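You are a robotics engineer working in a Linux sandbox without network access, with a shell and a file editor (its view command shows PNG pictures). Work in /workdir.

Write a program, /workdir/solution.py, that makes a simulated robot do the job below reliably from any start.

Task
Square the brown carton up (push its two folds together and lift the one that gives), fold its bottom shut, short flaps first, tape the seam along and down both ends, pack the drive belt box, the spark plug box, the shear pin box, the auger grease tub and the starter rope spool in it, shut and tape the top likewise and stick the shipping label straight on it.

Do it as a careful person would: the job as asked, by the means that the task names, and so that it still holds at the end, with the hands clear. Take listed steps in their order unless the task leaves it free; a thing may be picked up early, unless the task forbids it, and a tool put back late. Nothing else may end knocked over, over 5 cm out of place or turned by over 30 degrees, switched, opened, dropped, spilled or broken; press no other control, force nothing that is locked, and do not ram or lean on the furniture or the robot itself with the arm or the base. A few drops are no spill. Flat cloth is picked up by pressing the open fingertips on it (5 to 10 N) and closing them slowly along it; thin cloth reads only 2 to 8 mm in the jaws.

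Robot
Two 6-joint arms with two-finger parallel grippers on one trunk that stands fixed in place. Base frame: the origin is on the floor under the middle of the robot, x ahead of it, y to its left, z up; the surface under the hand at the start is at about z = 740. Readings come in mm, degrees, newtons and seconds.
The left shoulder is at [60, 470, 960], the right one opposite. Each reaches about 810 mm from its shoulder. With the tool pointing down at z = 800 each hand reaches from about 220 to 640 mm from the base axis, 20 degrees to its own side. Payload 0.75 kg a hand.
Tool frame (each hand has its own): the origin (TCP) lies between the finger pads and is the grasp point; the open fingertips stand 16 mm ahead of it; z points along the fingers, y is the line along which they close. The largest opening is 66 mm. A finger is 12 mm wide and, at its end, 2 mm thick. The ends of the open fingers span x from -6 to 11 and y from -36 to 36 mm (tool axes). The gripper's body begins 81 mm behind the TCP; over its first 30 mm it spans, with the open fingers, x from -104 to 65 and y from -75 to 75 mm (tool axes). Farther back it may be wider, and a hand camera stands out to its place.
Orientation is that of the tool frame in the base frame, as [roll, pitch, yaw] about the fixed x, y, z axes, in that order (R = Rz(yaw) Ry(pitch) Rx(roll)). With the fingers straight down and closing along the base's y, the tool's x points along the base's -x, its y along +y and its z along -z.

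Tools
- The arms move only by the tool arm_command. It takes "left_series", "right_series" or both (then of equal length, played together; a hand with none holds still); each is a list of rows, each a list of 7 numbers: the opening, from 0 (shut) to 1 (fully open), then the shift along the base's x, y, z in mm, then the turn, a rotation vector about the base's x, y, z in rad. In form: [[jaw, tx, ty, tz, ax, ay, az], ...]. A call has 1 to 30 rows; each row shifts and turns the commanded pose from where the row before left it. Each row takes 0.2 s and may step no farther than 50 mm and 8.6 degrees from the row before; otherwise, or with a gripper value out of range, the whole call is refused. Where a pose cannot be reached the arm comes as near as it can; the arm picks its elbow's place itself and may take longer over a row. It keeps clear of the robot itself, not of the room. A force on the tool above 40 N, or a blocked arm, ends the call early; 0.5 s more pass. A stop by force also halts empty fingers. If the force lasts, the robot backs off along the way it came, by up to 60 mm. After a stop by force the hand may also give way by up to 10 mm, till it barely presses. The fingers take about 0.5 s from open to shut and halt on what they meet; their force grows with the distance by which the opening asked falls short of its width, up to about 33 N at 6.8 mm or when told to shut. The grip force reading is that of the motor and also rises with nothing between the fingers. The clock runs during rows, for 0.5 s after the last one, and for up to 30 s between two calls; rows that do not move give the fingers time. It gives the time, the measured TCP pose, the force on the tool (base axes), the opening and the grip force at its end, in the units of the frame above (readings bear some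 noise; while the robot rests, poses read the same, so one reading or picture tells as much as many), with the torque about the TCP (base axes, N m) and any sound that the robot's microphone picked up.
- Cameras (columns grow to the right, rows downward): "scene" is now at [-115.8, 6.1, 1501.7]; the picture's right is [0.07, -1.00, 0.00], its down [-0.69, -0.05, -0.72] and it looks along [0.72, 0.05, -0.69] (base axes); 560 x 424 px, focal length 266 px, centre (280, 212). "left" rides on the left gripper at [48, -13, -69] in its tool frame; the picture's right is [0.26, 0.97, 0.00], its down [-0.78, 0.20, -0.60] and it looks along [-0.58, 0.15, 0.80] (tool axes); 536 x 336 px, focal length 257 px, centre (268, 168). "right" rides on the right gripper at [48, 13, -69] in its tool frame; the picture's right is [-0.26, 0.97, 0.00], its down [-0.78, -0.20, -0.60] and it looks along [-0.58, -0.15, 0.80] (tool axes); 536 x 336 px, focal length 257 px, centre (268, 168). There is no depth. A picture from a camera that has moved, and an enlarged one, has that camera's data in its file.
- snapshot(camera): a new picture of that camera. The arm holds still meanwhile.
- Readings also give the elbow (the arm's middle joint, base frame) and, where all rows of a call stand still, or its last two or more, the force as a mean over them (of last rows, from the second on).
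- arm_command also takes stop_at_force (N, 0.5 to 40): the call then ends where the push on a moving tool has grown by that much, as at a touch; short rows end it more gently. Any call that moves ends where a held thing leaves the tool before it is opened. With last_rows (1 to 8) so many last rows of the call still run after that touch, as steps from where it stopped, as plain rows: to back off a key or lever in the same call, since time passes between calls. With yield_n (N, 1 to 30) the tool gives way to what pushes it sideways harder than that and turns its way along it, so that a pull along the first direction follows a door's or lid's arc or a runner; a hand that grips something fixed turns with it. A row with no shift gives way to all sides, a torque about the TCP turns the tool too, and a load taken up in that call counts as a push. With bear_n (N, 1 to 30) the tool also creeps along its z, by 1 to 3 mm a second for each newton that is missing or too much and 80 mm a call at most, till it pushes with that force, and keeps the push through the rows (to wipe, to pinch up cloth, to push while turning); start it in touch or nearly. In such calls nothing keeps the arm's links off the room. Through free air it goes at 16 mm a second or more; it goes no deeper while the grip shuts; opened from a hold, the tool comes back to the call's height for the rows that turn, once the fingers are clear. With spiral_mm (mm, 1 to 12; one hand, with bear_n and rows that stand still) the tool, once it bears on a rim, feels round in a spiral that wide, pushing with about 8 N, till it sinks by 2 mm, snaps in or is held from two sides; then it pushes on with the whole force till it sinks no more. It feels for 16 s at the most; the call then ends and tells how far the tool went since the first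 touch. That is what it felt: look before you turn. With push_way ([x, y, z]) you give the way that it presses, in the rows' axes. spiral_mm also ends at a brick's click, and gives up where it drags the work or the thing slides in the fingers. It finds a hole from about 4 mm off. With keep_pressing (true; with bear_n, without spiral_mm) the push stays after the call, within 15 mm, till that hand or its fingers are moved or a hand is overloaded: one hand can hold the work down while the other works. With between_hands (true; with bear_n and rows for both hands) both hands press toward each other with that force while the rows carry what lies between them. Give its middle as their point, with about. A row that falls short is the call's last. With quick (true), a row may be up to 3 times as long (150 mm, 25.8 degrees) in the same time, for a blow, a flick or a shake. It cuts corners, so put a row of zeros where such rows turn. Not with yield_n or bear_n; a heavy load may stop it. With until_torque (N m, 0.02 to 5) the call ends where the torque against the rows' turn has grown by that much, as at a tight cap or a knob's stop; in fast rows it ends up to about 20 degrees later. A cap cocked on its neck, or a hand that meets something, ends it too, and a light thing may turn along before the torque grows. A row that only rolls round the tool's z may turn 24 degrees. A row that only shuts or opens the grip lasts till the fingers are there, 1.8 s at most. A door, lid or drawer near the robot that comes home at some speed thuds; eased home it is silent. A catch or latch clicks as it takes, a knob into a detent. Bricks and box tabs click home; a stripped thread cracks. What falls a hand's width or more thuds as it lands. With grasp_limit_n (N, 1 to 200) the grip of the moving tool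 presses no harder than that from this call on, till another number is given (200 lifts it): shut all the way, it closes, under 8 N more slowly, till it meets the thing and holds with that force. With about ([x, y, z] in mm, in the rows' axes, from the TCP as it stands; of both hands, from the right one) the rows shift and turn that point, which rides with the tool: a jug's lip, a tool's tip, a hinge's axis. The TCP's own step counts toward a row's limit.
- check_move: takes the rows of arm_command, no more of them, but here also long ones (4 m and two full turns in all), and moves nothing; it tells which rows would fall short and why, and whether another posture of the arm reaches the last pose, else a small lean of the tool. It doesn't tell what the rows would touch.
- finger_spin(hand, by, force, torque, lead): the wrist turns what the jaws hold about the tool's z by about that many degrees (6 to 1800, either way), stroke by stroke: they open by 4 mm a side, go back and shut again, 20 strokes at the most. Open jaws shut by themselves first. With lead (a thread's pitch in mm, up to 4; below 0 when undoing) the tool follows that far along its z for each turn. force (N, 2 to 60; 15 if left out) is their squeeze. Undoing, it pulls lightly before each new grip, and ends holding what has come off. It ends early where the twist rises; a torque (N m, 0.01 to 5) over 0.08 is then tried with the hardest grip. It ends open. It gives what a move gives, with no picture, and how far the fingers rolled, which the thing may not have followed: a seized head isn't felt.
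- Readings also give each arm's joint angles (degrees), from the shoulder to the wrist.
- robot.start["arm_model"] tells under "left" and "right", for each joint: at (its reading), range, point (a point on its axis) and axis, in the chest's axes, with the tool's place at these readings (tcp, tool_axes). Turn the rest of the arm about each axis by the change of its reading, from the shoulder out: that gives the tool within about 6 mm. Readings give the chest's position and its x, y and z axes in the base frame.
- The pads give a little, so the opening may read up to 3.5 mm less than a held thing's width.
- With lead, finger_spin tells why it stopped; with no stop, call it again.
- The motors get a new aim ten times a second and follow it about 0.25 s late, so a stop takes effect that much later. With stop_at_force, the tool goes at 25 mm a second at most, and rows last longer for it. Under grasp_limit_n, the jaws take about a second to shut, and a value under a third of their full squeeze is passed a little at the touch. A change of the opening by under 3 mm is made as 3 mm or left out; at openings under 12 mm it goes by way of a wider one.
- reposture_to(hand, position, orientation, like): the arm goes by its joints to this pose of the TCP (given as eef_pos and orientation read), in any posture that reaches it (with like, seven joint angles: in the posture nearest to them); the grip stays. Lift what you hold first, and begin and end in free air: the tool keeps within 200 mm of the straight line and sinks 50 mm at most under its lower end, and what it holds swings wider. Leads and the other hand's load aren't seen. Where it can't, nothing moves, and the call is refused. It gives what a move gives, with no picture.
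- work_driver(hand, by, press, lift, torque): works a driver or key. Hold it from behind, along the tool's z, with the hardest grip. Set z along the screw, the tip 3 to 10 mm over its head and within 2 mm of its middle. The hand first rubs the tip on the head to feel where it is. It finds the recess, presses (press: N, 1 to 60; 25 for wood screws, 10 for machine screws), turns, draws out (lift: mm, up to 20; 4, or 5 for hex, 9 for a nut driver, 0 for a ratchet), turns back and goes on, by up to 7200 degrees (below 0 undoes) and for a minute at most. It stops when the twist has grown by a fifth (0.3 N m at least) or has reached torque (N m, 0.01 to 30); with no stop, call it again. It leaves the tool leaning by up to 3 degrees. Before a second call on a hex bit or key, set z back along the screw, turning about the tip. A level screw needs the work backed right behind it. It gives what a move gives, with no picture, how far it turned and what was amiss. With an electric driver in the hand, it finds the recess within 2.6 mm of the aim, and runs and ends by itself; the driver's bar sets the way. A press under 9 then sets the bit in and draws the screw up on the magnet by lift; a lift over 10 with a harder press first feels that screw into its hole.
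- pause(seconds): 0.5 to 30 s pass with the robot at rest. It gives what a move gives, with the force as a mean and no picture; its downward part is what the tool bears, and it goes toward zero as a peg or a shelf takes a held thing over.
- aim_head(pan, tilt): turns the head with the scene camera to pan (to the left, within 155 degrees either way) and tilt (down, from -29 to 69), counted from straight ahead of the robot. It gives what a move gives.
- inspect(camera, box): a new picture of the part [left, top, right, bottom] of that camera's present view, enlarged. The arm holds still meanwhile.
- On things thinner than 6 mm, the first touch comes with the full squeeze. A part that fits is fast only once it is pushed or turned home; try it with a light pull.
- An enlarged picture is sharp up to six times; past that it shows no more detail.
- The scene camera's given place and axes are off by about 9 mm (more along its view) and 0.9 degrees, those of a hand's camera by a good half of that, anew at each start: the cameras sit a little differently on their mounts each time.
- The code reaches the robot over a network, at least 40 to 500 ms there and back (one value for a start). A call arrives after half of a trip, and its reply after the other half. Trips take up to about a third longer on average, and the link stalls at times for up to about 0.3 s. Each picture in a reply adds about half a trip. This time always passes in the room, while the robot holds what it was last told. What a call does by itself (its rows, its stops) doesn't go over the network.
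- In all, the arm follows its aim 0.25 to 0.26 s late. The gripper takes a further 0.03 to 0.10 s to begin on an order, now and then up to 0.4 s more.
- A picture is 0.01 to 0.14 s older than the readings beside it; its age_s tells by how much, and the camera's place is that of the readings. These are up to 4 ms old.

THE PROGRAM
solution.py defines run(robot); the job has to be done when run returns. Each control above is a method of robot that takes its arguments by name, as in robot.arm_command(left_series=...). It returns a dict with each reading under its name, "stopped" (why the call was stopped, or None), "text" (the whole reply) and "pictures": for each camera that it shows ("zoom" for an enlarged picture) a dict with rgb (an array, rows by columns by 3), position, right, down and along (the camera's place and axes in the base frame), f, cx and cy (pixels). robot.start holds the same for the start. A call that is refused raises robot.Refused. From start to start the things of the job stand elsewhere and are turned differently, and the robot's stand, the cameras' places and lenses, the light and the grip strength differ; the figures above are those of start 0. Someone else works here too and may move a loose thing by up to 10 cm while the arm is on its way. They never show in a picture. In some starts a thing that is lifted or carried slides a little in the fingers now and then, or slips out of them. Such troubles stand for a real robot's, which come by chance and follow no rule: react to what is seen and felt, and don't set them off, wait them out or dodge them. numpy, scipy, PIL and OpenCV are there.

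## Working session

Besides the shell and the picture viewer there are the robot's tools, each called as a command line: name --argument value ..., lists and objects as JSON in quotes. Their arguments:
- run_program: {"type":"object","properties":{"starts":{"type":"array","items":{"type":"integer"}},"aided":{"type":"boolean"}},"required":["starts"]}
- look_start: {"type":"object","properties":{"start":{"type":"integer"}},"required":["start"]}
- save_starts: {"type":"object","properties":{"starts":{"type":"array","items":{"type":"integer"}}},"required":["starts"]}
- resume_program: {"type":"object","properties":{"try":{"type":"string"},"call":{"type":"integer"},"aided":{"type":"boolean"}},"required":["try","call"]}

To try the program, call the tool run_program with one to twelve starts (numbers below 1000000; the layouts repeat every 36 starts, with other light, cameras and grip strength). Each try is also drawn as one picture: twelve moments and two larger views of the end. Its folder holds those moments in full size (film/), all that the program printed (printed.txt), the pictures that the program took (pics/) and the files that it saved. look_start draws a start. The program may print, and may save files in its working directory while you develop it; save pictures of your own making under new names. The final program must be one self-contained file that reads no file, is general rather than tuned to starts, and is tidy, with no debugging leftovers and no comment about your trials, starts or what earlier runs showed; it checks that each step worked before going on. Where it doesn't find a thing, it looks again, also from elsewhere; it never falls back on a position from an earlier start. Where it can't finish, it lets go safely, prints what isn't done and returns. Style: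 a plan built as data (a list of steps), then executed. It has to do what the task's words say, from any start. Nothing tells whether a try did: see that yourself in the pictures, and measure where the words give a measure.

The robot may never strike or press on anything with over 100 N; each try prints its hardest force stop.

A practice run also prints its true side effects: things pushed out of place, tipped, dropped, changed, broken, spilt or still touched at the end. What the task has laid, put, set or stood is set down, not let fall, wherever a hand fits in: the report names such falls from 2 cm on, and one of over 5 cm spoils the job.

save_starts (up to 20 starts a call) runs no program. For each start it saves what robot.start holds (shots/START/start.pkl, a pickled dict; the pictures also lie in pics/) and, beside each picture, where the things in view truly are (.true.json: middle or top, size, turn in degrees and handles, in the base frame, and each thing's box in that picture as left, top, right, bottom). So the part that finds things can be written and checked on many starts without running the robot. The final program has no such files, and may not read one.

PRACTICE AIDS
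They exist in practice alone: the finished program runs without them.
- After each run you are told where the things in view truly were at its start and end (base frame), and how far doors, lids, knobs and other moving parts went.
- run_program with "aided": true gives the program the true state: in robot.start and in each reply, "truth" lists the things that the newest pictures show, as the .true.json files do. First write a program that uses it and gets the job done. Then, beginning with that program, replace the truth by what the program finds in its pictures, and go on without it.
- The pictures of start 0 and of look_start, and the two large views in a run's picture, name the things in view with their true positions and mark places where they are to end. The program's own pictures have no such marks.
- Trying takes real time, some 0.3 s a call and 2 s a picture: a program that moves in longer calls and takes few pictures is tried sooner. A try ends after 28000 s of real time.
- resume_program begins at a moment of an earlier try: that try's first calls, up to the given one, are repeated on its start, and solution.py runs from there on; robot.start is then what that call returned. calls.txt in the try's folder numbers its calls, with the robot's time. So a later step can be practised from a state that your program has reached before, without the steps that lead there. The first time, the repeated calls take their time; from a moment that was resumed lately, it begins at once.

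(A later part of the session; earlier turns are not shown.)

run_program --starts '[22,3,18,12]' --aided true

```text
start 22: the program ran to its end; ended at 312 s after 188 calls; force stops 0; side effects: none; picture: runs/079_start22/film.png
truly, at the start (base frame, mm): drive belt box middle [562.0, 139.0, 753.0], turned -174.0 degrees; brown carton inside top [325.0, 70.0, 818.0], turned -90.0 degrees; spark plug box middle [374.0, 417.0, 752.0], turned 113.0 degrees; shear pin box middle [587.0, 270.0, 754.0], turned -155.0 degrees; auger grease tub middle [540.0, 34.0, 758.0], turned -16.0 degrees; starter rope spool middle [289.0, 379.0, 755.0], turned -103.0 degrees; shipping label middle [515.0, -275.0, 815.0], turned -90.0 degrees; brown carton back bottom flap middle [281.0, -80.0, 751.0], turned to 0.0 degrees (shut 90.0, open 0.0); brown carton back wall middle [370.0, -80.0, 751.0], turned to 178.0 degrees (shut 90.0, open 0.0); brown carton front bottom flap middle [281.0, 70.0, 742.0], turned to 0.0 degrees (shut 90.0, open 0.0); brown carton left bottom flap middle [285.0, 105.0, 748.0], turned to 0.0 degrees (shut 90.0, open 0.0); brown carton back top flap middle [459.0, -80.0, 751.0], turned to 0.0 degrees (shut 90.0, open 0.0); brown carton left wall middle [370.0, 105.0, 748.0], turned to 2.0 degrees (shut 90.0, open 0.0); brown carton front top flap middle [459.0, 70.0, 742.0], turned to 0.0 degrees (shut 90.0, open 0.0); brown carton left top flap middle [455.0, 105.0, 748.0], turned to 0.0 degrees (shut 90.0, open 0.0); label feeder middle [541.0, -275.0, 777.0], turned -90.0 degrees
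truly, at the end (base frame, mm): brown carton middle [509.0, 105.0, 866.0], turned 123.0 degrees; drive belt box middle [576.0, 546.0, 753.0], turned -171.0 degrees; brown carton inside top [445.0, 63.0, 911.0], turned 123.0 degrees; spark plug box middle [374.0, 417.0, 752.0], turned 113.0 degrees; shear pin box middle [428.0, 546.0, 754.0], turned -169.0 degrees; auger grease tub middle [324.0, 546.0, 758.0], turned -164.0 degrees; starter rope spool middle [289.0, 379.0, 755.0], turned -103.0 degrees; shipping label middle [515.0, -275.0, 815.0], turned -90.0 degrees; red tape gun middle [374.0, -416.0, 769.0], turned 10.0 degrees; brown carton right wall middle [382.0, 160.0, 866.0], turned to 87.3 degrees (shut 90.0, open 0.0); brown carton right bottom flap middle [401.0, 129.0, 926.0], turned to 70.1 degrees (shut 90.0, open 0.0); label feeder middle [541.0, -275.0, 777.0], turned -90.0 degrees; brown carton front bottom flap middle [510.0, 106.0, 955.0], turned to -1.0 degrees (shut 90.0, open 0.0); brown carton right top flap middle [382.0, 160.0, 781.0], turned to -1.0 degrees (shut 90.0, open 0.0); brown carton back bottom flap middle [377.0, 27.0, 955.0], turned to 0.1 degrees (shut 90.0, open 0.0)
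truly, parts that move: brown carton back bottom flap turns from 90 (shut) to 0 (open) degrees: 0 at the start, -14 to 2 on the way, 0.1 at the end; brown carton back wall turns from 90 (shut) to 0 (open) degrees: 178 at the start, 45 to 178 on the way, 92.7 at the end; brown carton front bottom flap turns from 90 (shut) to 0 (open) degrees: 0 at the start, -15.2 to 6 on the way, -1 at the end; brown carton left bottom flap turns from 90 (shut) to 0 (open) degrees: 0 at the start, 0 to 68.2 on the way, 67.8 at the end; brown carton back top flap turns from 90 (shut) to 0 (open) degrees: 0 at the start, -1.2 to 1.4 on the way, -0.2 at the end; brown carton left wall turns from 90 (shut) to 0 (open) degrees: 2 at the start, 2 to 135 on the way, 87.3 at the end; brown carton front top flap turns from 90 (shut) to 0 (open) degrees: 0 at the start, 0 to 5.9 on the way, 5.9 at the end; brown carton left top flap turns from 90 (shut) to 0 (open) degrees: 0 at the start, 0 to 0 on the way, 0 at the end
Trouble as I fold the long bottom flaps: a move ended early: stopped in row 19 (left hand): the arm was blocked; the commanded pose is now the measured one.
Trouble as I fold the long bottom flaps: a move ended early: stopped in row 20 (left hand): the arm was blocked; the commanded pose is now the measured one.
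Trouble as I fold the long bottom flaps: the hands cannot get there.
NOT DONE fold the long bottom flaps

start 3: the program ran to its end; ended at 342 s after 233 calls; force stops 1, the hardest at 40 N; side effects: none; picture: runs/079_start3/film.png
truly, at the start (base frame, mm): drive belt box middle [306.0, 386.0, 753.0], turned 144.0 degrees; brown carton inside top [338.0, 1.0, 818.0], turned -78.0 degrees; spark plug box middle [317.0, 224.0, 752.0], turned -9.0 degrees; shear pin box middle [594.0, 245.0, 754.0], turned 140.0 degrees; auger grease tub middle [424.0, 194.0, 758.0], turned -105.0 degrees; starter rope spool middle [443.0, 292.0, 755.0], turned -46.0 degrees; shipping label middle [451.0, -316.0, 815.0], turned -80.0 degrees; brown carton front bottom flap middle [295.0, -9.0, 742.0], turned to 0.0 degrees (shut 90.0, open 0.0); brown carton left wall middle [374.0, 45.0, 748.0], turned to 2.0 degrees (shut 90.0, open 0.0); brown carton left bottom flap middle [291.0, 26.0, 748.0], turned to 0.0 degrees (shut 90.0, open 0.0); brown carton back wall middle [414.0, -136.0, 751.0], turned to 178.0 degrees (shut 90.0, open 0.0); brown carton back bottom flap middle [327.0, -155.0, 751.0], turned to 0.0 degrees (shut 90.0, open 0.0); brown carton front top flap middle [469.0, 29.0, 742.0], turned to 0.0 degrees (shut 90.0, open 0.0); brown carton left top flap middle [457.0, 63.0, 748.0], turned to 0.0 degrees (shut 90.0, open 0.0); brown carton back top flap middle [501.0, -117.0, 751.0], turned to 0.0 degrees (shut 90.0, open 0.0); label feeder middle [477.0, -311.0, 777.0], turned -80.0 degrees
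truly, at the end (base frame, mm): brown carton middle [502.0, 66.0, 866.0], turned 121.0 degrees; drive belt box middle [306.0, 386.0, 753.0], turned 144.0 degrees; brown carton inside top [436.0, 26.0, 911.0], turned 121.0 degrees; spark plug box middle [308.0, 539.0, 752.0], turned 17.0 degrees; shear pin box middle [558.0, 538.0, 754.0], turned -172.0 degrees; auger grease tub middle [424.0, 427.0, 758.0], turned -67.0 degrees; starter rope spool middle [426.0, 538.0, 755.0], turned -9.0 degrees; shipping label middle [451.0, -316.0, 815.0], turned -80.0 degrees; red tape gun middle [378.0, -494.0, 769.0], turned -6.0 degrees; label feeder middle [477.0, -311.0, 777.0], turned -80.0 degrees; brown carton right wall middle [377.0, 126.0, 866.0], turned to 86.8 degrees (shut 90.0, open 0.0); brown carton right bottom flap middle [393.0, 95.0, 929.0], turned to 65.1 degrees (shut 90.0, open 0.0); brown carton right top flap middle [377.0, 126.0, 781.0], turned to -0.4 degrees (shut 90.0, open 0.0); brown carton front bottom flap middle [503.0, 66.0, 955.0], turned to -1.5 degrees (shut 90.0, open 0.0); brown carton left wall middle [491.0, -66.0, 866.0], turned to 86.8 degrees (shut 90.0, open 0.0); brown carton left bottom flap middle [474.0, -35.0, 926.0], turned to 69.9 degrees (shut 90.0, open 0.0)
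truly, parts that move: brown carton front bottom flap turns from 90 (shut) to 0 (open) degrees: 0 at the start, -14.4 to 6.2 on the way, -1.5 at the end; brown carton left wall turns from 90 (shut) to 0 (open) degrees: 2 at the start, 2 to 135 on the way, 86.8 at the end; brown carton left bottom flap turns from 90 (shut) to 0 (open) degrees: 0 at the start, 0 to 70.2 on the way, 69.9 at the end; brown carton back wall turns from 90 (shut) to 0 (open) degrees: 178 at the start, 45 to 178 on the way, 93.2 at the end; brown carton back bottom flap turns from 90 (shut) to 0 (open) degrees: 0 at the start, -14.1 to 2.2 on the way, -1.7 at the end; brown carton front top flap turns from 90 (shut) to 0 (open) degrees: 0 at the start, 0 to 5.5 on the way, 5.5 at the end; brown carton left top flap turns from 90 (shut) to 0 (open) degrees: 0 at the start, 0 to 0.1 on the way, 0.1 at the end; brown carton back top flap turns from 90 (shut) to 0 (open) degrees: 0 at the start, -0.9 to 0.2 on the way, -0.2 at the end
Trouble as I make room for the carton: a move ended early: stopped in row 4 (left hand): the held thing left the tool; the commanded pose is now the measured one.
Trouble as I square the carton up: a move ended early: stopped in row 3 (left hand): the force on the tool passed its limit at 40 N (the readings are from after the stop); the commanded pose is now the measured one.
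Trouble as I fold the long bottom flaps: a move ended early: stopped in row 20 (left hand): the arm was blocked; the commanded pose is now the measured one.
Trouble as I fold the long bottom flaps: the hands cannot get there.
Trouble as I fold the long bottom flaps: the hands cannot get there.
NOT DONE fold the long bottom flaps

start 18: the program ran to its end; ended at 412 s after 258 calls; force stops 0; side effects: none; picture: runs/079_start18/film.png
truly, at the start (base frame, mm): brown carton middle [431.0, -11.0, 742.0], turned -82.0 degrees; drive belt box middle [271.0, 302.0, 753.0], turned 99.0 degrees; brown carton inside top [387.0, -18.0, 818.0], turned -82.0 degrees; spark plug box middle [483.0, 262.0, 752.0], turned -173.0 degrees; shear pin box middle [218.0, 47.0, 754.0], turned 82.0 degrees; auger grease tub middle [596.0, -55.0, 758.0], turned 33.0 degrees; starter rope spool middle [365.0, 240.0, 755.0], turned 125.0 degrees; shipping label middle [567.0, -380.0, 815.0], turned -88.0 degrees; brown carton back bottom flap middle [365.0, -172.0, 751.0], turned to 0.0 degrees (shut 90.0, open 0.0); brown carton back wall middle [453.0, -160.0, 751.0], turned to 178.0 degrees (shut 90.0, open 0.0); brown carton front bottom flap middle [343.0, -24.0, 742.0], turned to 0.0 degrees (shut 90.0, open 0.0); brown carton left bottom flap middle [342.0, 11.0, 748.0], turned to 0.0 degrees (shut 90.0, open 0.0); brown carton left wall middle [426.0, 23.0, 748.0], turned to 2.0 degrees (shut 90.0, open 0.0); brown carton back top flap middle [541.0, -147.0, 751.0], turned to 0.0 degrees (shut 90.0, open 0.0); brown carton front top flap middle [519.0, 2.0, 742.0], turned to 0.0 degrees (shut 90.0, open 0.0); brown carton left top flap middle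 [510.0, 36.0, 748.0], turned to 0.0 degrees (shut 90.0, open 0.0)
truly, at the end (base frame, mm): brown carton middle [545.0, 137.0, 866.0], turned 127.0 degrees; drive belt box middle [431.0, 545.0, 753.0], turned -169.0 degrees; spark plug box middle [591.0, 544.0, 752.0], turned -172.0 degrees; shear pin box middle [427.0, 427.0, 754.0], turned -2.0 degrees; auger grease tub middle [323.0, 430.0, 758.0], turned 107.0 degrees; starter rope spool middle [292.0, 543.0, 755.0], turned 179.0 degrees; shipping label middle [567.0, -380.0, 815.0], turned -88.0 degrees; brown carton right wall middle [415.0, 184.0, 866.0], turned to 87.3 degrees (shut 90.0, open 0.0); brown carton right bottom flap middle [435.0, 155.0, 928.0], turned to 67.7 degrees (shut 90.0, open 0.0); red tape gun middle [483.0, -531.0, 769.0], turned -10.0 degrees; label feeder middle [593.0, -379.0, 777.0], turned -88.0 degrees; brown carton right top flap middle [414.0, 185.0, 781.0], turned to -1.4 degrees (shut 90.0, open 0.0); brown carton front bottom flap middle [546.0, 138.0, 955.0], turned to -0.5 degrees (shut 90.0, open 0.0); brown carton back bottom flap middle [418.0, 52.0, 955.0], turned to 0.3 degrees (shut 90.0, open 0.0); brown carton back wall middle [418.0, 52.0, 866.0], turned to 92.7 degrees (shut 90.0, open 0.0); brown carton front top flap middle [542.0, 135.0, 778.0], turned to 6.3 degrees (shut 90.0, open 0.0)
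truly, parts that move: brown carton back bottom flap turns from 90 (shut) to 0 (open) degrees: 0 at the start, -14.1 to 3.2 on the way, 0.3 at the end; brown carton back wall turns from 90 (shut) to 0 (open) degrees: 178 at the start, 45 to 178 on the way, 92.7 at the end; brown carton front bottom flap turns from 90 (shut) to 0 (open) degrees: 0 at the start, -14.5 to 7.2 on the way, -0.5 at the end; brown carton left bottom flap turns from 90 (shut) to 0 (open) degrees: 0 at the start, 0 to 69.1 on the way, 68.7 at the end; brown carton left wall turns from 90 (shut) to 0 (open) degrees: 2 at the start, 2 to 135 on the way, 87.3 at the end; brown carton back top flap turns from 90 (shut) to 0 (open) degrees: 0 at the start, -1.4 to 0.7 on the way, -0.2 at the end; brown carton front top flap turns from 90 (shut) to 0 (open) degrees: 0 at the start, 0 to 6.3 on the way, 6.3 at the end; brown carton left top flap turns from 90 (shut) to 0 (open) degrees: 0 at the start, 0 to 0 on the way, 0 at the end
Trouble as I make room for the carton: the jaws have missed the shear pin box.
Trouble as I fold the long bottom flaps: a move ended early: stopped in row 20 (left hand): the arm was blocked; the commanded pose is now the measured one.
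Trouble as I fold the long bottom flaps: a move ended early: stopped in row 19 (left hand): the arm was blocked; the commanded pose is now the measured one.
Trouble as I fold the long bottom flaps: a move ended early: stopped in row 18 (left hand): the arm was blocked; the commanded pose is now the measured one.
NOT DONE fold the long bottom flaps

start 12: the program ran to its end; ended at 243 s after 188 calls; force stops 3, the hardest at 42 N; side effects: none; picture: runs/079_start12/film.png
truly, at the start (base frame, mm): drive belt box middle [614.0, 325.0, 753.0], turned 156.0 degrees; brown carton inside top [532.0, -55.0, 818.0], turned 173.0 degrees; spark plug box middle [325.0, 185.0, 752.0], turned 154.0 degrees; shear pin box middle [417.0, 109.0, 754.0], turned -95.0 degrees; auger grease tub middle [420.0, 404.0, 758.0], turned 136.0 degrees; starter rope spool middle [387.0, 259.0, 755.0], turned 101.0 degrees; shipping label middle [565.0, -325.0, 815.0], turned -90.0 degrees; brown carton back wall middle [377.0, -80.0, 751.0], turned to 178.0 degrees (shut 90.0, open 0.0); brown carton back top flap middle [366.0, -168.0, 751.0], turned to 0.0 degrees (shut 90.0, open 0.0); brown carton back bottom flap middle [389.0, 8.0, 751.0], turned to 0.0 degrees (shut 90.0, open 0.0); brown carton front bottom flap middle [538.0, -11.0, 742.0], turned to 0.0 degrees (shut 90.0, open 0.0); brown carton front top flap middle [514.0, -187.0, 742.0], turned to 0.0 degrees (shut 90.0, open 0.0); brown carton left wall middle [561.0, -104.0, 748.0], turned to 2.0 degrees (shut 90.0, open 0.0); brown carton left bottom flap middle [572.0, -20.0, 748.0], turned to 0.0 degrees (shut 90.0, open 0.0); brown carton left top flap middle [550.0, -188.0, 748.0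], turned to 0.0 degrees (shut 90.0, open 0.0)
truly, at the end (base frame, mm): brown carton middle [374.0, 122.0, 742.0], turned -91.0 degrees; drive belt box middle [429.0, 543.0, 753.0], turned -169.0 degrees; brown carton inside top [330.0, 122.0, 819.0], turned -91.0 degrees; spark plug box middle [592.0, 543.0, 752.0], turned -172.0 degrees; shear pin box middle [531.0, 453.0, 754.0], turned -3.0 degrees; auger grease tub middle [420.0, 404.0, 758.0], turned 136.0 degrees; starter rope spool middle [290.0, 544.0, 755.0], turned 157.0 degrees; shipping label middle [565.0, -325.0, 815.0], turned -90.0 degrees; red tape gun middle [424.0, -466.0, 769.0], turned 10.0 degrees; label feeder middle [591.0, -325.0, 777.0], turned -90.0 degrees; brown carton left wall middle [375.0, 157.0, 748.0], turned to 2.0 degrees (shut 90.0, open 0.0); brown carton left bottom flap middle [290.0, 158.0, 748.0], turned to 0.1 degrees (shut 90.0, open 0.0); brown carton left top flap middle [460.0, 156.0, 748.0], turned to 0.1 degrees (shut 90.0, open 0.0); brown carton front bottom flap middle [286.0, 123.0, 742.0], turned to 0.1 degrees (shut 90.0, open 0.0)
truly, parts that move: brown carton back wall turns from 90 (shut) to 0 (open) degrees: 178 at the start, 178 to 178 on the way, 178 at the end; brown carton back top flap turns from 90 (shut) to 0 (open) degrees: 0 at the start, 0 to 0.5 on the way, 0.5 at the end; brown carton back bottom flap turns from 90 (shut) to 0 (open) degrees: 0 at the start, 0 to 0.6 on the way, 0.5 at the end; brown carton front bottom flap turns from 90 (shut) to 0 (open) degrees: 0 at the start, 0 to 0.2 on the way, 0.1 at the end; brown carton front top flap turns from 90 (shut) to 0 (open) degrees: 0 at the start, 0 to 0.1 on the way, 0 at the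 end; brown carton left wall turns from 90 (shut) to 0 (open) degrees: 2 at the start, 2 to 2 on the way, 2 at the end; brown carton left bottom flap turns from 90 (shut) to 0 (open) degrees: 0 at the start, 0 to 0.1 on the way, 0.1 at the end; brown carton left top flap turns from 90 (shut) to 0 (open) degrees: 0 at the start, 0 to 0.1 on the way, 0.1 at the end
Trouble as I square the carton up: a move ended early: stopped in row 3 (left hand): the force on the tool passed its limit at 42 N (the readings are from after the stop); the commanded pose is now the measured one.
Trouble as I square the carton up: a move ended early: stopped in row 3 (left hand): the force on the tool passed its limit at 40 N (the readings are from after the stop); the commanded pose is now the measured one.
Trouble as I square the carton up: a move ended early: stopped in row 3 (left hand): the force on the tool passed its limit at 40 N (the readings are from after the stop); the commanded pose is now the measured one.
NOT DONE square the carton up
```

```bash
cd /workdir; cut -c1-200 runs/079_start22/probe.txt; for d in runs/079*; do echo $d; grep -E '^==|PRINT|!!|MOVED|^end|Error' $d/log.txt | cut -c1-150 | tail -12; done
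```

```text
270 cx every row is in reach
270 cy every row is in reach
270 low every row is in reach
250 cx every row is in reach
250 cy every row is in reach
250 low left hand would fall short: row 2 (row 2: the arm would meet the robot's body; short by 9.0 mm and 0.0 degrees; no clear posture reaches the last pose from here; it does with the tool turned b
235 cx left hand would fall short: row 2 (row 2: the arm would meet the robot's body; short by 30.0 mm and 0.0 degrees; no clear posture reaches the last pose from here; it does with the tool turned b
235 cy every row is in reach
235 low left hand would fall short: row 2 (row 2: the arm would meet the robot's body; short by 32.0 mm and 0.0 degrees; no clear posture reaches the last pose from here; it does with the tool turned 
220 cx left hand would fall short: row 2 (row 2: the arm would meet the robot's body; short by 62.0 mm and 0.0 degrees; no clear posture reaches the last pose from here; it does with the tool turned b
220 cy every row is in reach
220 low left hand would fall short: row 2 (row 2: the arm would meet the robot's body; short by 41.0 mm and 0.0 degrees; no clear posture reaches the last pose from here; it does with the tool turned 
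205 cx left hand would fall short: row 2 (row 2: the arm would meet the robot's body; short by 81.0 mm and 0.0 degrees; no clear posture reaches the last pose from here)
205 cy left hand would fall short: row 2 (row 2: the arm would meet the robot's body; short by 20.0 mm and 0.0 degrees; no clear posture reaches the last pose from here; it does with the tool turned b
205 low left hand would fall short: row 2 (row 2: the arm would meet the robot's body; short by 47.0 mm and 0.0 degrees; no clear posture reaches the last pose from here)
runs/079_start12
== 0 look over the bench #0 t0 real 0
== 1 make room for the carton #47 t62 real 93
== 2 draw the flat carton into reach #120 t159 real 212
== 3 square the carton up #138 t196 real 266
   !! clock: 210.0 stopped in row 3 (left hand): the force on the tool passed its limit at 42 N (the readings are from after the stop); the commanded 
PRINT Trouble as I square the carton up: a move ended early: stopped in row 3 (left hand): the force on the tool passed its limit at 42 N (the reading
   !! clock: 223.7 stopped in row 3 (left hand): the force on the tool passed its limit at 40 N (the readings are from after the stop); the commanded 
PRINT Trouble as I square the carton up: a move ended early: stopped in row 3 (left hand): the force on the tool passed its limit at 40 N (the reading
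   !! clock: 237.2 stopped in row 3 (left hand): the force on the tool passed its limit at 40 N (the readings are from after the stop); the commanded 
PRINT Trouble as I square the carton up: a move ended early: stopped in row 3 (left hand): the force on the tool passed its limit at 40 N (the reading
PRINT NOT DONE square the carton up
end #173 t243 real 334
runs/079_start18
== 6 fold the short bottom flaps in #202 t303 real 412
== 7 spread the long bottom flaps #208 t319 real 429
== 8 fold the short bottom flaps down #215 t339 real 448
== 9 fold the long bottom flaps #221 t360 real 469
   !! clock: 370.1 stopped in row 20 (left hand): the arm was blocked; the commanded pose is now the measured one
PRINT Trouble as I fold the long bottom flaps: a move ended early: stopped in row 20 (left hand): the arm was blocked; the commanded pose is now the m
   !! clock: 388.4 stopped in row 19 (left hand): the arm was blocked; the commanded pose is now the measured one
PRINT Trouble as I fold the long bottom flaps: a move ended early: stopped in row 19 (left hand): the arm was blocked; the commanded pose is now the m
   !! clock: 404.9 stopped in row 18 (left hand): the arm was blocked; the commanded pose is now the measured one
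PRINT Trouble as I fold the long bottom flaps: a move ended early: stopped in row 18 (left hand): the arm was blocked; the commanded pose is now the m
PRINT NOT DONE fold the long bottom flaps
end #243 t412 real 529
runs/079_start22
== 5 slide the carton into reach to fold its bottom #138 t217 real 288
== 6 fold the short bottom flaps in #138 t217 real 288
== 7 spread the long bottom flaps #144 t233 real 312
== 8 fold the short bottom flaps down #150 t253 real 336
== 9 fold the long bottom flaps #155 t274 real 360
   !! clock: 283.3 stopped in row 19 (left hand): the arm was blocked; the commanded pose is now the measured one
PRINT Trouble as I fold the long bottom flaps: a move ended early: stopped in row 19 (left hand): the arm was blocked; the commanded pose is now the m
   !! clock: 303.6 stopped in row 20 (left hand): the arm was blocked; the commanded pose is now the measured one
PRINT Trouble as I fold the long bottom flaps: a move ended early: stopped in row 20 (left hand): the arm was blocked; the commanded pose is now the m
PRINT Trouble as I fold the long bottom flaps: the hands cannot get there.
PRINT NOT DONE fold the long bottom flaps
end #173 t311 real 404
runs/079_start3
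== 4 stand it bottom up #177 t242 real 346
== 5 slide the carton into reach to fold its bottom #189 t266 real 378
== 6 fold the short bottom flaps in #189 t266 real 378
== 7 spread the long bottom flaps #195 t282 real 395
== 8 fold the short bottom flaps down #204 t303 real 417
== 9 fold the long bottom flaps #209 t324 real 437
   !! clock: 333.1 stopped in row 20 (left hand): the arm was blocked; the commanded pose is now the measured one
PRINT Trouble as I fold the long bottom flaps: a move ended early: stopped in row 20 (left hand): the arm was blocked; the commanded pose is now the m
PRINT Trouble as I fold the long bottom flaps: the hands cannot get there.
PRINT Trouble as I fold the long bottom flaps: the hands cannot get there.
PRINT NOT DONE fold the long bottom flaps
end #218 t341 real 457
```

```bash
cd /workdir; ls; ls s2; wc -l s2/*.py; ls runs | tail -20
```

```text
b.sh
cal0.py
cal1.py
cal2.py
cal3.py
cal4.py
dbg.py
dbgp.py
fr.py
fr2.py
fr3.py
jh.py
lay.py
mk.sh
mock.py
mock2.py
mont.py
old
ortho.py
pics
rep.py
runs
s2
sc1.py
scan2.py
scan3.py
scan4.py
scan5.py
scan6.py
scan7.py
scan_tape.py
scanp.py
shots
show.sh
showm.sh
solution.py
src
st.py
st2.py
stand.py
start0
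sv.py
t_cal.py
truth
v
x_probe.py
x_time.py
a_kin.py
b_rig.py
c_sight.py
d_things.py
e_eyes.py
f_find.py
g_job.py
h_plan.py
z_dev.py
  273 s2/a_kin.py
  265 s2/b_rig.py
  178 s2/c_sight.py
  147 s2/d_things.py
   71 s2/e_eyes.py
   11 s2/f_find.py
  631 s2/g_job.py
   71 s2/h_plan.py
  201 s2/z_dev.py
 1848 total
071_start22
072_start22
073_start22
074_start22
075_start22
076_start17
076_start22
076_start3
076_start34
077_start22
078_start0
078_start1
078_start2
078_start3
078_start4
078_start5
079_start12
079_start18
079_start22
079_start3
```

```bash
cd /workdir/s2; cat a_kin.py b_rig.py
```

```text
"""Sets up a flat carton, tapes its bottom, packs it, tapes its top and labels it, with two arms."""

import itertools
from collections import namedtuple

import cv2
import numpy as np
from scipy.optimize import least_squares
from scipy.spatial import cKDTree
from scipy.spatial.transform import Rotation

X, Y, Z = np.eye(3)
HANDS = ('left', 'right')
OTHER = {'left': 'right', 'right': 'left'}
TABLE = 740.0
TIP = 16.0
OPENING = 66.0


class Stuck(Exception):
    """A step cannot be done or did not work."""


# ---------------------------------------------------------------- geometry

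def vec(*v):
    return np.array(v, float)


def length(v):
    return np.linalg.norm(v, axis=-1)


def unit(v):
    return np.asarray(v, float) / length(v)


def cos(degrees):
    return np.cos(np.radians(degrees))


def sin(degrees):
    return np.sin(np.radians(degrees))


def rotvec(R):
    return Rotation.from_matrix(R).as_rotvec()


def from_rotvec(v):
    return Rotation.from_rotvec(v).as_matrix()


def turn(axis, degrees):
    return from_rotvec(unit(axis) * np.radians(degrees))


def heading(degrees):
    return vec(cos(degrees), sin(degrees), 0)


def azimuth(v):
    return np.degrees(np.arctan2(v[..., 1], v[..., 0]))


def wrap(a, period=360.0):
    return (a + period / 2) % period - period / 2


def axes(z, y):
    """Tool orientation with the fingers along z, closing (as nearly as can be) along y."""
    z = unit(z)
    y = unit(y - z * (y @ z))
    return np.column_stack([np.cross(y, z), y, z])


def leaning(way, degrees):
    """The direction that points down and, by so many degrees, along a level way."""
    return way * sin(degrees) - Z * cos(degrees)


class Pose:
    """A rigid placement, or a run of them: position p (mm) and orientation R."""

    def __init__(self, p, R=np.eye(3)):
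        self.p, self.R = np.array(p, float), np.array(R, float)

    def __matmul__(self, other):
        if isinstance(other, Pose):
            return Pose(self @ other.p, self.R @ other.R)
        return self.p + np.asarray(other, float) @ self.R.T

    def __getitem__(self, i):
        return Pose(self.p[i], self.R[i])

    @property
    def yaw(self):
        return azimuth(self.R[:, 0])

    def inv(self):
        return Pose(-self.R.T @ self.p, self.R.T)

    def shifted(self, d):
        return Pose(self.p + d, self.R)

    def turned(self, axis, degrees, about=None):
        about = self.p if about is None else about
        Q = turn(axis, degrees)
        return Pose(about + Q @ (self.p - about), Q @ self.R)

    def toward(self, other, t):
        t = np.asarray(t, float)[..., None]
        return Pose(self.p + t * (other.p - self.p), from_rotvec(t * rotvec(other.R @ self.R.T)) @ self.R)

    def gap(self, other):
        """Millimetres and degrees to another pose."""
        cosine = (np.sum(self.R * other.R) - 1) / 2
        return length(other.p - self.p), np.degrees(np.arccos(np.clip(cosine, -1, 1)))

    def backed(self, distance):
        return self.shifted(-distance * self.R[:, 2])

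    def rolled(self, degrees=180):
        return self.turned(self.R[:, 2], degrees)


def level(x, y, z, yaw):
    return Pose([x, y, z], turn(Z, yaw))


def tip_pose(point, R):
    """Tool pose that puts the middle of the fingertips at a point."""
    return Pose(point, R).backed(TIP)


def subdivide(paths, step, turn_step):
    """Runs of poses, a small step apart, that take the hands through their waypoints together."""
    runs = {h: [p[0].toward(p[0], [0])] for h, p in paths.items()}
    for i in range(1, max(map(len, paths.values()))):
        legs = {h: (p[min(i, len(p)) - 1], p[min(i, len(p) - 1)]) for h, p in paths.items()}
        n = max(1, int(np.ceil(max(max(vec(*a.gap(b)) / [step, turn_step]) for a, b in legs.values()) - 1e-3)))
        for h, (a, b) in legs.items():
            runs[h].append(a.toward(b, np.arange(1, n + 1) / n))
    return {h: Pose(np.concatenate([r.p for r in run]), np.concatenate([r.R for r in run])) for h, run in runs.items()}


# ---------------------------------------------------------------- arm kinematics

SHOULDER = {'left': vec(60, 470, 960), 'right': vec(60, -470, 960)}
MIRROR = {'left': vec(-1, 1, 1, -1, 1, -1), 'right': np.ones(6)}
UPPER, UPPER_LEAN, FORE, HAND = 305.85, 11.227, 300.0, 199.7
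JOINT_LOW = vec(-175, -104, UPPER_LEAN + 6, -175, -105, -175)
JOINT_HIGH = vec(175, 70, 178, 175, 126, 175)
WRIST_TO_TOOL = np.array([[0, 0, 1.0], [0, 1, 0], [-1, 0, 0]])


def about_axis(i, degrees):
    j, k = (i + 1) % 3, (i + 2) % 3
    R = np.zeros(np.shape(degrees) + (3, 3))
    R[..., i, i] = 1
    R[..., j, j] = R[..., k, k] = cos(degrees)
    R[..., k, j], R[..., j, k] = sin(degrees), -sin(degrees)
    return R


def limbs(hand, joints):
    """Tool pose, elbow and wrist for six joint angles, or for a run of them."""
    q = (joints * MIRROR[hand]).T
    waist = about_axis(2, q[0])
    elbow = SHOULDER[hand] + (waist @ about_axis(1, q[1] + UPPER_LEAN))[..., 2] * UPPER
    fore = waist @ about_axis(1, q[1] + q[2] - 90)
    wrist = elbow + fore[..., 0] * FORE
    R = fore @ about_axis(0, q[3]) @ about_axis(1, q[4]) @ about_axis(0, q[5]) @ WRIST_TO_TOOL
    return Pose(wrist + HAND * R[..., 2], R), elbow, wrist


def forward(hand, joints):
    return limbs(hand, joints)[0]


def inverse(hand, pose, bend):
    """Elbow-up joint angles with the wrist bent one way (1) or the other (-1); the arm stretches where it is too short."""
    w = pose.p - HAND * pose.R[..., 2] - SHOULDER[hand]
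    d = length(w)

    def corner(a, b, opposite):
        return np.degrees(np.arccos(np.clip((a * a + b * b - opposite * opposite) / (2 * a * b), -1, 1)))

    q0 = azimuth(w)
    q1 = np.degrees(np.arccos(w[..., 2] / d)) - corner(UPPER, d, FORE) - UPPER_LEAN
    q2 = 180 - corner(UPPER, FORE, d) + UPPER_LEAN
    M = about_axis(1, 90 - q1 - q2) @ about_axis(2, -q0) @ pose.R @ WRIST_TO_TOOL.T
    q3 = np.arctan2(bend * M[..., 1, 0], -bend * M[..., 2, 0])
    q4 = bend * np.arccos(np.clip(M[..., 0, 0], -1, 1))
    q5 = np.arctan2(bend * M[..., 0, 1], bend * M[..., 0, 2])
    return np.stack([q0, q1, q2, *np.degrees([q3, q4, q5])], -1) * MIRROR[hand]


def follow(hand, run, bend):
    """Joint angles along a run of poses, without jumps of a whole turn."""
    return np.degrees(np.unwrap(np.radians(inverse(hand, run, bend)), axis=0))


def slack(q):
    """Degrees left to the nearest joint limit or to the outstretched elbow."""
    return min((q - JOINT_LOW).min(), (JOINT_HIGH - q).min())


def radial(hand, point):
    """The level direction from a shoulder to a point."""
    return heading(azimuth(point - SHOULDER[hand]))


# ---------------------------------------------------------------- keeping clear

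def grid(*values):
    return np.array(list(itertools.product(*values)), float)


# The gripper behind the fingers as balls (x, y, z, radius) in the tool's axes.
GRIPPER = np.vstack([grid((-18, 18), (-40, -15, 15, 40), (-91, -101), [10]),
                     grid((-12, 12), (-65, 65), (-91, -101), [10]),
                     grid((-94, -70, -45), (-12, 12), (-93, -105), [10]),
                     [[50, 0, -82, 16], [0, 0, -135, 33], [0, 0, -170, 36], [0, 0, -200, 40]]])
FINGER = grid((4, 18, 32, 46, 60, 75), (-1, 1), (-1, 1))
LINK_BALLS = 8


def placed(run, balls):
    """Balls given in the tool's axes, at each pose of a run."""
    middles = run.p[..., None, :] + balls[:, :3] @ np.swapaxes(run.R, -1, -2)
    return np.concatenate([middles, np.broadcast_to(balls[:, 3:], (*middles.shape[:-1], 1))], -1)


def arm_balls(hand, joints, width):
    """Balls that cover the fingers and the rest of an arm, at each posture of a run."""
    run, elbow, wrist = limbs(hand, np.atleast_2d(joints))
    back, across, side = FINGER.T
    fingers = np.c_[across * (3 + 0.42 * np.minimum(back, 60)), side * (width / 2 + 0.445 * np.minimum(back, 70) - 1),
                    TIP - back, np.full(len(back), 3)]
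    links = np.stack([elbow + t * (wrist - elbow) for t in np.linspace(0, 1, LINK_BALLS)], 1)
    links = np.concatenate([links, np.full((*links.shape[:2], 1), 34)], -1)
    return placed(run, fingers), np.concatenate([placed(run, GRIPPER), links], 1)


class Block:
    """A box-shaped obstacle."""

    def __init__(self, pose, size):
        self.pose, self.half = pose, vec(*size) / 2

    def distance(self, points):
        d = np.abs((points - self.pose.p) @ self.pose.R) - self.half
        return length(np.maximum(d, 0)) + np.minimum(d.max(-1), 0)


def clearance(balls, blocks):
    """For each posture of a run, the least room between its balls and some blocks."""
    room = np.full(len(balls), 999.0)
    for block in blocks:
        room = np.minimum(room, (block.distance(balls[..., :3]) - balls[..., 3]).min(1))
    return room


def between(balls, others):
    """For each posture of a run, the least room between the balls of two arms."""
    apart = length(balls[:, :, None, :3] - others[:, None, :, :3])
    return (apart - balls[:, :, None, 3] - others[:, None, :, 3]).min((1, 2))


BENCH = Block(Pose([400, 0, TABLE - 100]), (2000, 3000, 200))
STAND = Block(Pose([-113, 0, 740]), (600, 1600, 204))
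SHOULDERS = {hand: Block(Pose(p - 70 * Z), (130, 130, 240)) for hand, p in SHOULDER.items()}


# ---------------------------------------------------------------- moving the arms

# In degrees: what each joint gives for a newton metre on the tool, and how it sags and sticks under the arm's own weight.
COMPLIANCE = vec(0.3, 0.25, 0.22, 0.5, 0.3, 2.0)
SAG = vec(0, 0.11, 0.05, 0.3, 0.25, 0)
FRICTION, FRICTION_GROWTH = vec(0.19, 0.43, 0.22, 0.15, 0.22, 0.17), vec(0, 0.06, 0.05, 0.1, 0, 0)
HOME = vec(5, -15, 110, 0, 80, 0)
NO_FORCE = np.zeros(3)

Way = namedtuple('Way', 'score margin path postures')


def softness(hand, q, force, load):
    """Degrees that each joint is told to go beyond its place: to push with a force, against its sag and against its friction."""
    run, elbow, wrist = limbs(hand, q + 0.01 * np.eye(7, 6))
    work = np.array([run.p @ (force + load * Z), 8 * elbow[:, 2] + 17.5 * wrist[:, 2] + 5.5 * run.p[:, 2], load * run.p[:, 2]])
    push, own, carried = np.degrees(work[:, :6] - work[:, 6:]) / 10
    return COMPLIANCE * push, SAG * own, FRICTION + FRICTION_GROWTH * np.abs(own + carried)


def joint_track(hand, postures):
    """Postures a row apart that go by the joints through the given ones."""
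    track = [postures[0]]
    for a, b in zip(postures, postures[1:]):
        run = forward(hand, np.linspace(a, b, 9))
        shift, spin = np.max([run[i].gap(run[i + 1]) for i in range(8)], axis=0) * 8
        track += list(np.linspace(a, b, 2 + int(max(shift / 40, spin / 7.5, np.abs(b - a).max() / 10)))[1:])
    return np.array(track)


def spare(room):
    """The least room along a track beyond what is wanted, which is little at its ends and 25 mm on the way."""
    ramp = 2.0 * np.arange(len(room)) - 4
    return (room - np.minimum(25, np.minimum(room[0] + ramp, room[-1] + ramp[::-1]))).min()


class Arm:
    """What is known of one arm and its hand."""

    def __init__(self):
        self.offset = np.zeros(6)  # true joint angles less the readings
        self.mount = np.zeros(6)  # true place of the hand camera against the given one
        self.aim = None  # the posture that it was last sent to, while it presses on something
        self.lag, self.strain = np.zeros(6), np.zeros(6)
        self.opening = OPENING
        self.load = 0.0
        self.held = np.zeros((0, 4))  # balls around what it holds, in the tool's axes


class Rig:
    """The two arms. Goals are true poses; joint offsets, friction and softness are made up for in the rows."""

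    def __init__(self, robot):
        self.robot = robot
        self.reply = dict(robot.start)
        self.arms = {h: Arm() for h in HANDS}
        self.sounds = ''

    def call(self, name, **arguments):
        try:
            reply = getattr(self.robot, name)(**arguments)
        except self.robot.Refused as refusal:
            raise Stuck(f'{name} was refused: {refusal}') from None
        self.reply.update(reply)
        self.sounds += str(reply.get('heard') or '')
        return reply

    def read_joints(self, hand):
        """The motors' angles, refined by the finer reading of the tool's pose."""
        q = np.delete(self.reply[hand + '_joint angles'], 2)
        R = Rotation.from_euler('xyz', self.reply[hand + '_orientation'], degrees=True).as_matrix()
        finer = wrap(inverse(hand, Pose(self.reply[hand + '_eef_pos'], R), np.sign(q[4]) or 1) - q)
        return q + finer if np.abs(finer).max() < 1 else q

    def joints(self, hand):
        return self.read_joints(hand) + self.arms[hand].offset

    def pose(self, hand):
        return forward(hand, self.joints(hand))

    def tip(self, hand):
        return self.pose(hand) @ (TIP * Z)

    def width(self, hand):
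        return self.reply[hand + '_width']

    def aim(self, hand):
        return self.joints(hand) if self.arms[hand].aim is None else self.arms[hand].aim

    def goal(self, hand):
        """Where the hand is, or is meant to be while it presses."""
        return forward(hand, self.aim(hand))

    def commands(self, hand, track, push):
        """Poses to command along a track of true postures, building up a push (N) over the first rows."""
        arm = self.arms[hand]
        out = []
        for i, q in enumerate(track):
            give, sag, friction = softness(hand, q, push, arm.load)
            if i:
                change = (give - arm.strain) / max(1, min(4, len(track)) - i)
                arm.strain = arm.strain + change
                arm.lag = np.clip(arm.lag + 12 * (q - track[i - 1] + change), -friction, friction)
            out.append(q + sag + arm.strain + arm.lag)
        run = forward(hand, np.array(out) - arm.offset)
        return [run[i] for i in range(len(out))]

    def drive(self, tracks, push):
        """Plays tracks of postures together; a stop or a row that falls short raises Stuck."""
        runs = subdivide({h: self.commands(h, t, push.get(h, NO_FORCE)) for h, t in tracks.items()}, 49, 8.5)
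        rows = {h + '_series': np.c_[np.full(len(run.p) - 1, self.arms[h].opening / OPENING), np.diff(run.p, axis=0),
                                     rotvec(run.R[1:] @ run.R[:-1].transpose(0, 2, 1))].tolist() for h, run in runs.items()}
        for h, track in tracks.items():
            self.arms[h].aim = track[-1] if h in push else None
        for i in range(0, len(next(iter(rows.values()))), 30):
            reply = self.call('arm_command', **{name: series[i:i + 30] for name, series in rows.items()})
            if reply['stopped'] or 'out of reach' in reply['text']:
                for h in tracks:
                    self.arms[h].aim, self.arms[h].lag, self.arms[h].strain = None, np.zeros(6), np.zeros(6)
                raise Stuck(f'a move ended early: {reply["stopped"] or "out of reach"}')

    def move(self, paths, step=25.0, push=None, jaws=None, rest=0):
        """Moves hands along straight lines through waypoints; push gives the force of each hand that is in touch."""
        paths, push, jaws = {h: p if isinstance(p, list) else [p] for h, p in paths.items()}, push or {}, jaws or {}
        for h in (*push, *jaws):
            paths.setdefault(h, [self.goal(h)])
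        tracks = {}
        for h, run in subdivide({h: [self.goal(h)] + p for h, p in paths.items()}, step, min(6.5, step / 2)).items():
            track = follow(h, run, np.sign(self.aim(h)[4]))
            track += 360 * np.round((self.aim(h) - track[0]) / 360)
            if slack(track) < min(-5, slack(track[0]) - 1):
                raise Stuck(f'the {h} hand cannot reach {np.round(run.p[-1])}')
            tracks[h] = np.vstack([track] + [track[-1]] * rest)
        for h, opening in jaws.items():
            self.arms[h].opening = opening
        self.drive(tracks, push)

    def press(self, push, rest=3):
        self.move({}, push=push, rest=rest)

    def grip(self, jaws):
        self.move({}, jaws=jaws, rest=3)

    def settle(self, goals, within=2.0):
        """Corrects free hands until they are within some millimetres of their goals."""
        for _ in range(3):
            off = {h: g for h, g in goals.items() if max(self.pose(h).gap(g)) > within}
            if off:
                self.move(off)

    def balls(self, hand, track, opening=None):
        """Balls around the fingers with what they hold, and around the rest of the arm."""
        arm = self.arms[hand]
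        fingers, body = arm_balls(hand, track, arm.opening if opening is None else opening)
        return np.concatenate([fingers, placed(forward(hand, np.atleast_2d(track)), arm.held)], 1), body

    def room(self, hand, track, blocks):
        """For each posture of a track, the room to the blocks and to the other arm where it is now."""
        balls = np.concatenate(self.balls(hand, track), 1)
        others = np.concatenate(self.balls(OTHER[hand], self.joints(OTHER[hand])), 1)
        return np.min([clearance(balls, blocks), clearance(balls[:, :-LINK_BALLS], [SHOULDERS[hand]]), between(balls, others)], axis=0)

    def apart(self, tracks, openings):
        """For each step of two tracks, the room between the arms."""
        steps = np.arange(max(map(len, tracks.values())))
        return between(*(np.concatenate(self.balls(h, t.take(steps, 0, mode='clip'), openings.get(h)), 1) for h, t in tracks.items()))

    def route(self, hand, q, blocks):
        """A track through free air to a posture, over whatever is in the way; None if there is none."""
        def raised(posture, degrees):
            return posture - degrees * np.eye(6)[1]

        def drawn_in(posture, lift):
            return np.r_[raised(HOME, lift)[:3], posture[3:]]

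        now, best = self.joints(hand), (-np.inf, None)
        lifts = [(8, 0), (0, 8), (8, 8), (18, 0), (0, 18), (18, 18), (30, 30)]
        detours = [[]] + [[raised(now, a), raised(q, b)] for a, b in lifts]
        detours += [[raised(now, a), drawn_in(now, a), drawn_in(q, a), raised(q, a)] for a in (0, 12, 25)]
        for detour in detours:
            track = joint_track(hand, [now, *detour, q])
            room = self.room(hand, track, [BENCH, *blocks])
            if room.min() >= min(5, room[0] - 5, room[-1] - 5) and spare(room) > best[0]:
                best = spare(room), track
            if best[0] >= 0:
                break
        return best[1]

    def travel(self, postures, blocks, openings=None):
        """Takes hands to postures by their joints: together where that is safe, else one after the other."""
        openings = {h: (openings or {}).get(h, self.arms[h].opening) for h in postures}
        postures = {h: q for h, q in postures.items() if np.abs(self.joints(h) - q).max() > 2.5 or openings[h] != self.arms[h].opening}
        for hand in postures:
            self.arms[hand].opening = openings[hand]
        if len(postures) == 2 and all(self.joints(h)[4] * np.sign(q[4]) > 6 for h, q in postures.items()):
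            tracks = {h: self.route(h, q, blocks) for h, q in postures.items()}
            if all(track is not None for track in tracks.values()) and spare(self.apart(tracks, {}) - 15) >= 0:
                return self.drive(tracks, {})
        for hand, q in postures.items():
            track = self.route(hand, q, blocks)
            if track is None:
                raise Stuck(f'the {hand} hand has no free way')
            bend = track[:, 4] * np.sign(q[4])
            if bend[0] < 6:
                before, after = np.sum(bend < -14), min(np.sum(bend < 14), len(track) - 1)
                if before > 1:
                    self.drive({hand: track[:before]}, {})
                self.reposture(hand, track[after])
                track = joint_track(hand, [self.joints(hand), *track[after:]])
            self.drive({hand: track}, {})

    def reposture(self, hand, q):
        """Swings the wrist through its straight position, which rows cannot do."""
        arm, now = self.arms[hand], self.joints(hand)
        pose = forward(hand, q - arm.offset)
        self.call('reposture_to', hand=hand, position=pose.p.tolist(), like=np.insert(q - arm.offset, 2, 0).tolist(),
                  orientation=Rotation.from_matrix(pose.R).as_euler('xyz', degrees=True).tolist())
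        arm.aim, arm.lag, arm.strain = None, FRICTION * np.sign(q - now), np.zeros(6)

    def ways(self, hand, options, blocks, touched, opening, enough, breadth=0):
        """The best ways for a hand to follow one of some paths, given as (cost, waypoints); a low score is good.

        The margin is the least of the joints' slack and the room left. The fingers may meet the bench and the touched blocks.
        """
        found = []
        for cost, path in sorted(options, key=lambda option: option[0]):
            if found and cost - enough > min(way.score for way in found) + breadth:
                break
            corners = Pose([p.p for p in path], [p.R for p in path])
            for bend in (1, -1):
                postures = inverse(hand, corners, bend)
                if slack(postures) < -2:
                    continue
                track = follow(hand, subdivide({hand: path}, 30, 12)[hand], bend)
                read = track - self.arms[hand].offset
                margin = min(enough, slack(read) - 1, slack(track) + 2, (bend * read[:, 4]).min() - 12)
                if margin > 0:
                    fingers, body = self.balls(hand, track, opening)
                    margin = min(margin, clearance(fingers, blocks).min(), clearance(body, [BENCH, *blocks, *touched]).min(),
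                                 clearance(body[:, :-LINK_BALLS], [SHOULDERS[hand]]).min())
                if margin > 0:
                    found.append(Way(cost + 0.005 * np.abs(track[0] - HOME).sum() + (bend < 0) - margin, margin, path, postures))
        return sorted(found, key=lambda way: way.score)

    def choose(self, variants, blocks, touched, openings, enough=12.0):
        """Among variants, each {hand: options}, the best {hand: way} in which the arms keep clear of each other."""
        found = []
        for variant in variants:
            ways = []
            for hand, options in variant.items():
                ways.append(self.ways(hand, options, blocks, touched, openings[hand], enough, 8 * (len(variant) - 1)) if all(ways) else [])
            found += [(sum(way.score for way in together), dict(zip(variant, together))) for together in itertools.product(*ways)]
        best = np.inf, None
        for score, choice in sorted(found, key=lambda pair: pair[0]):
            if score - enough >= best[0]:
                break
            tracks = {hand: way.postures for hand, way in choice.items()}
            gap = min(enough, self.apart(tracks, openings).min() - 3) if len(tracks) == 2 else enough
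            if gap > 0 and score - gap < best[0]:
                best = score - gap, choice
        if best[1] is None:
            raise Stuck('the hands cannot get there')
        return best[1]
```

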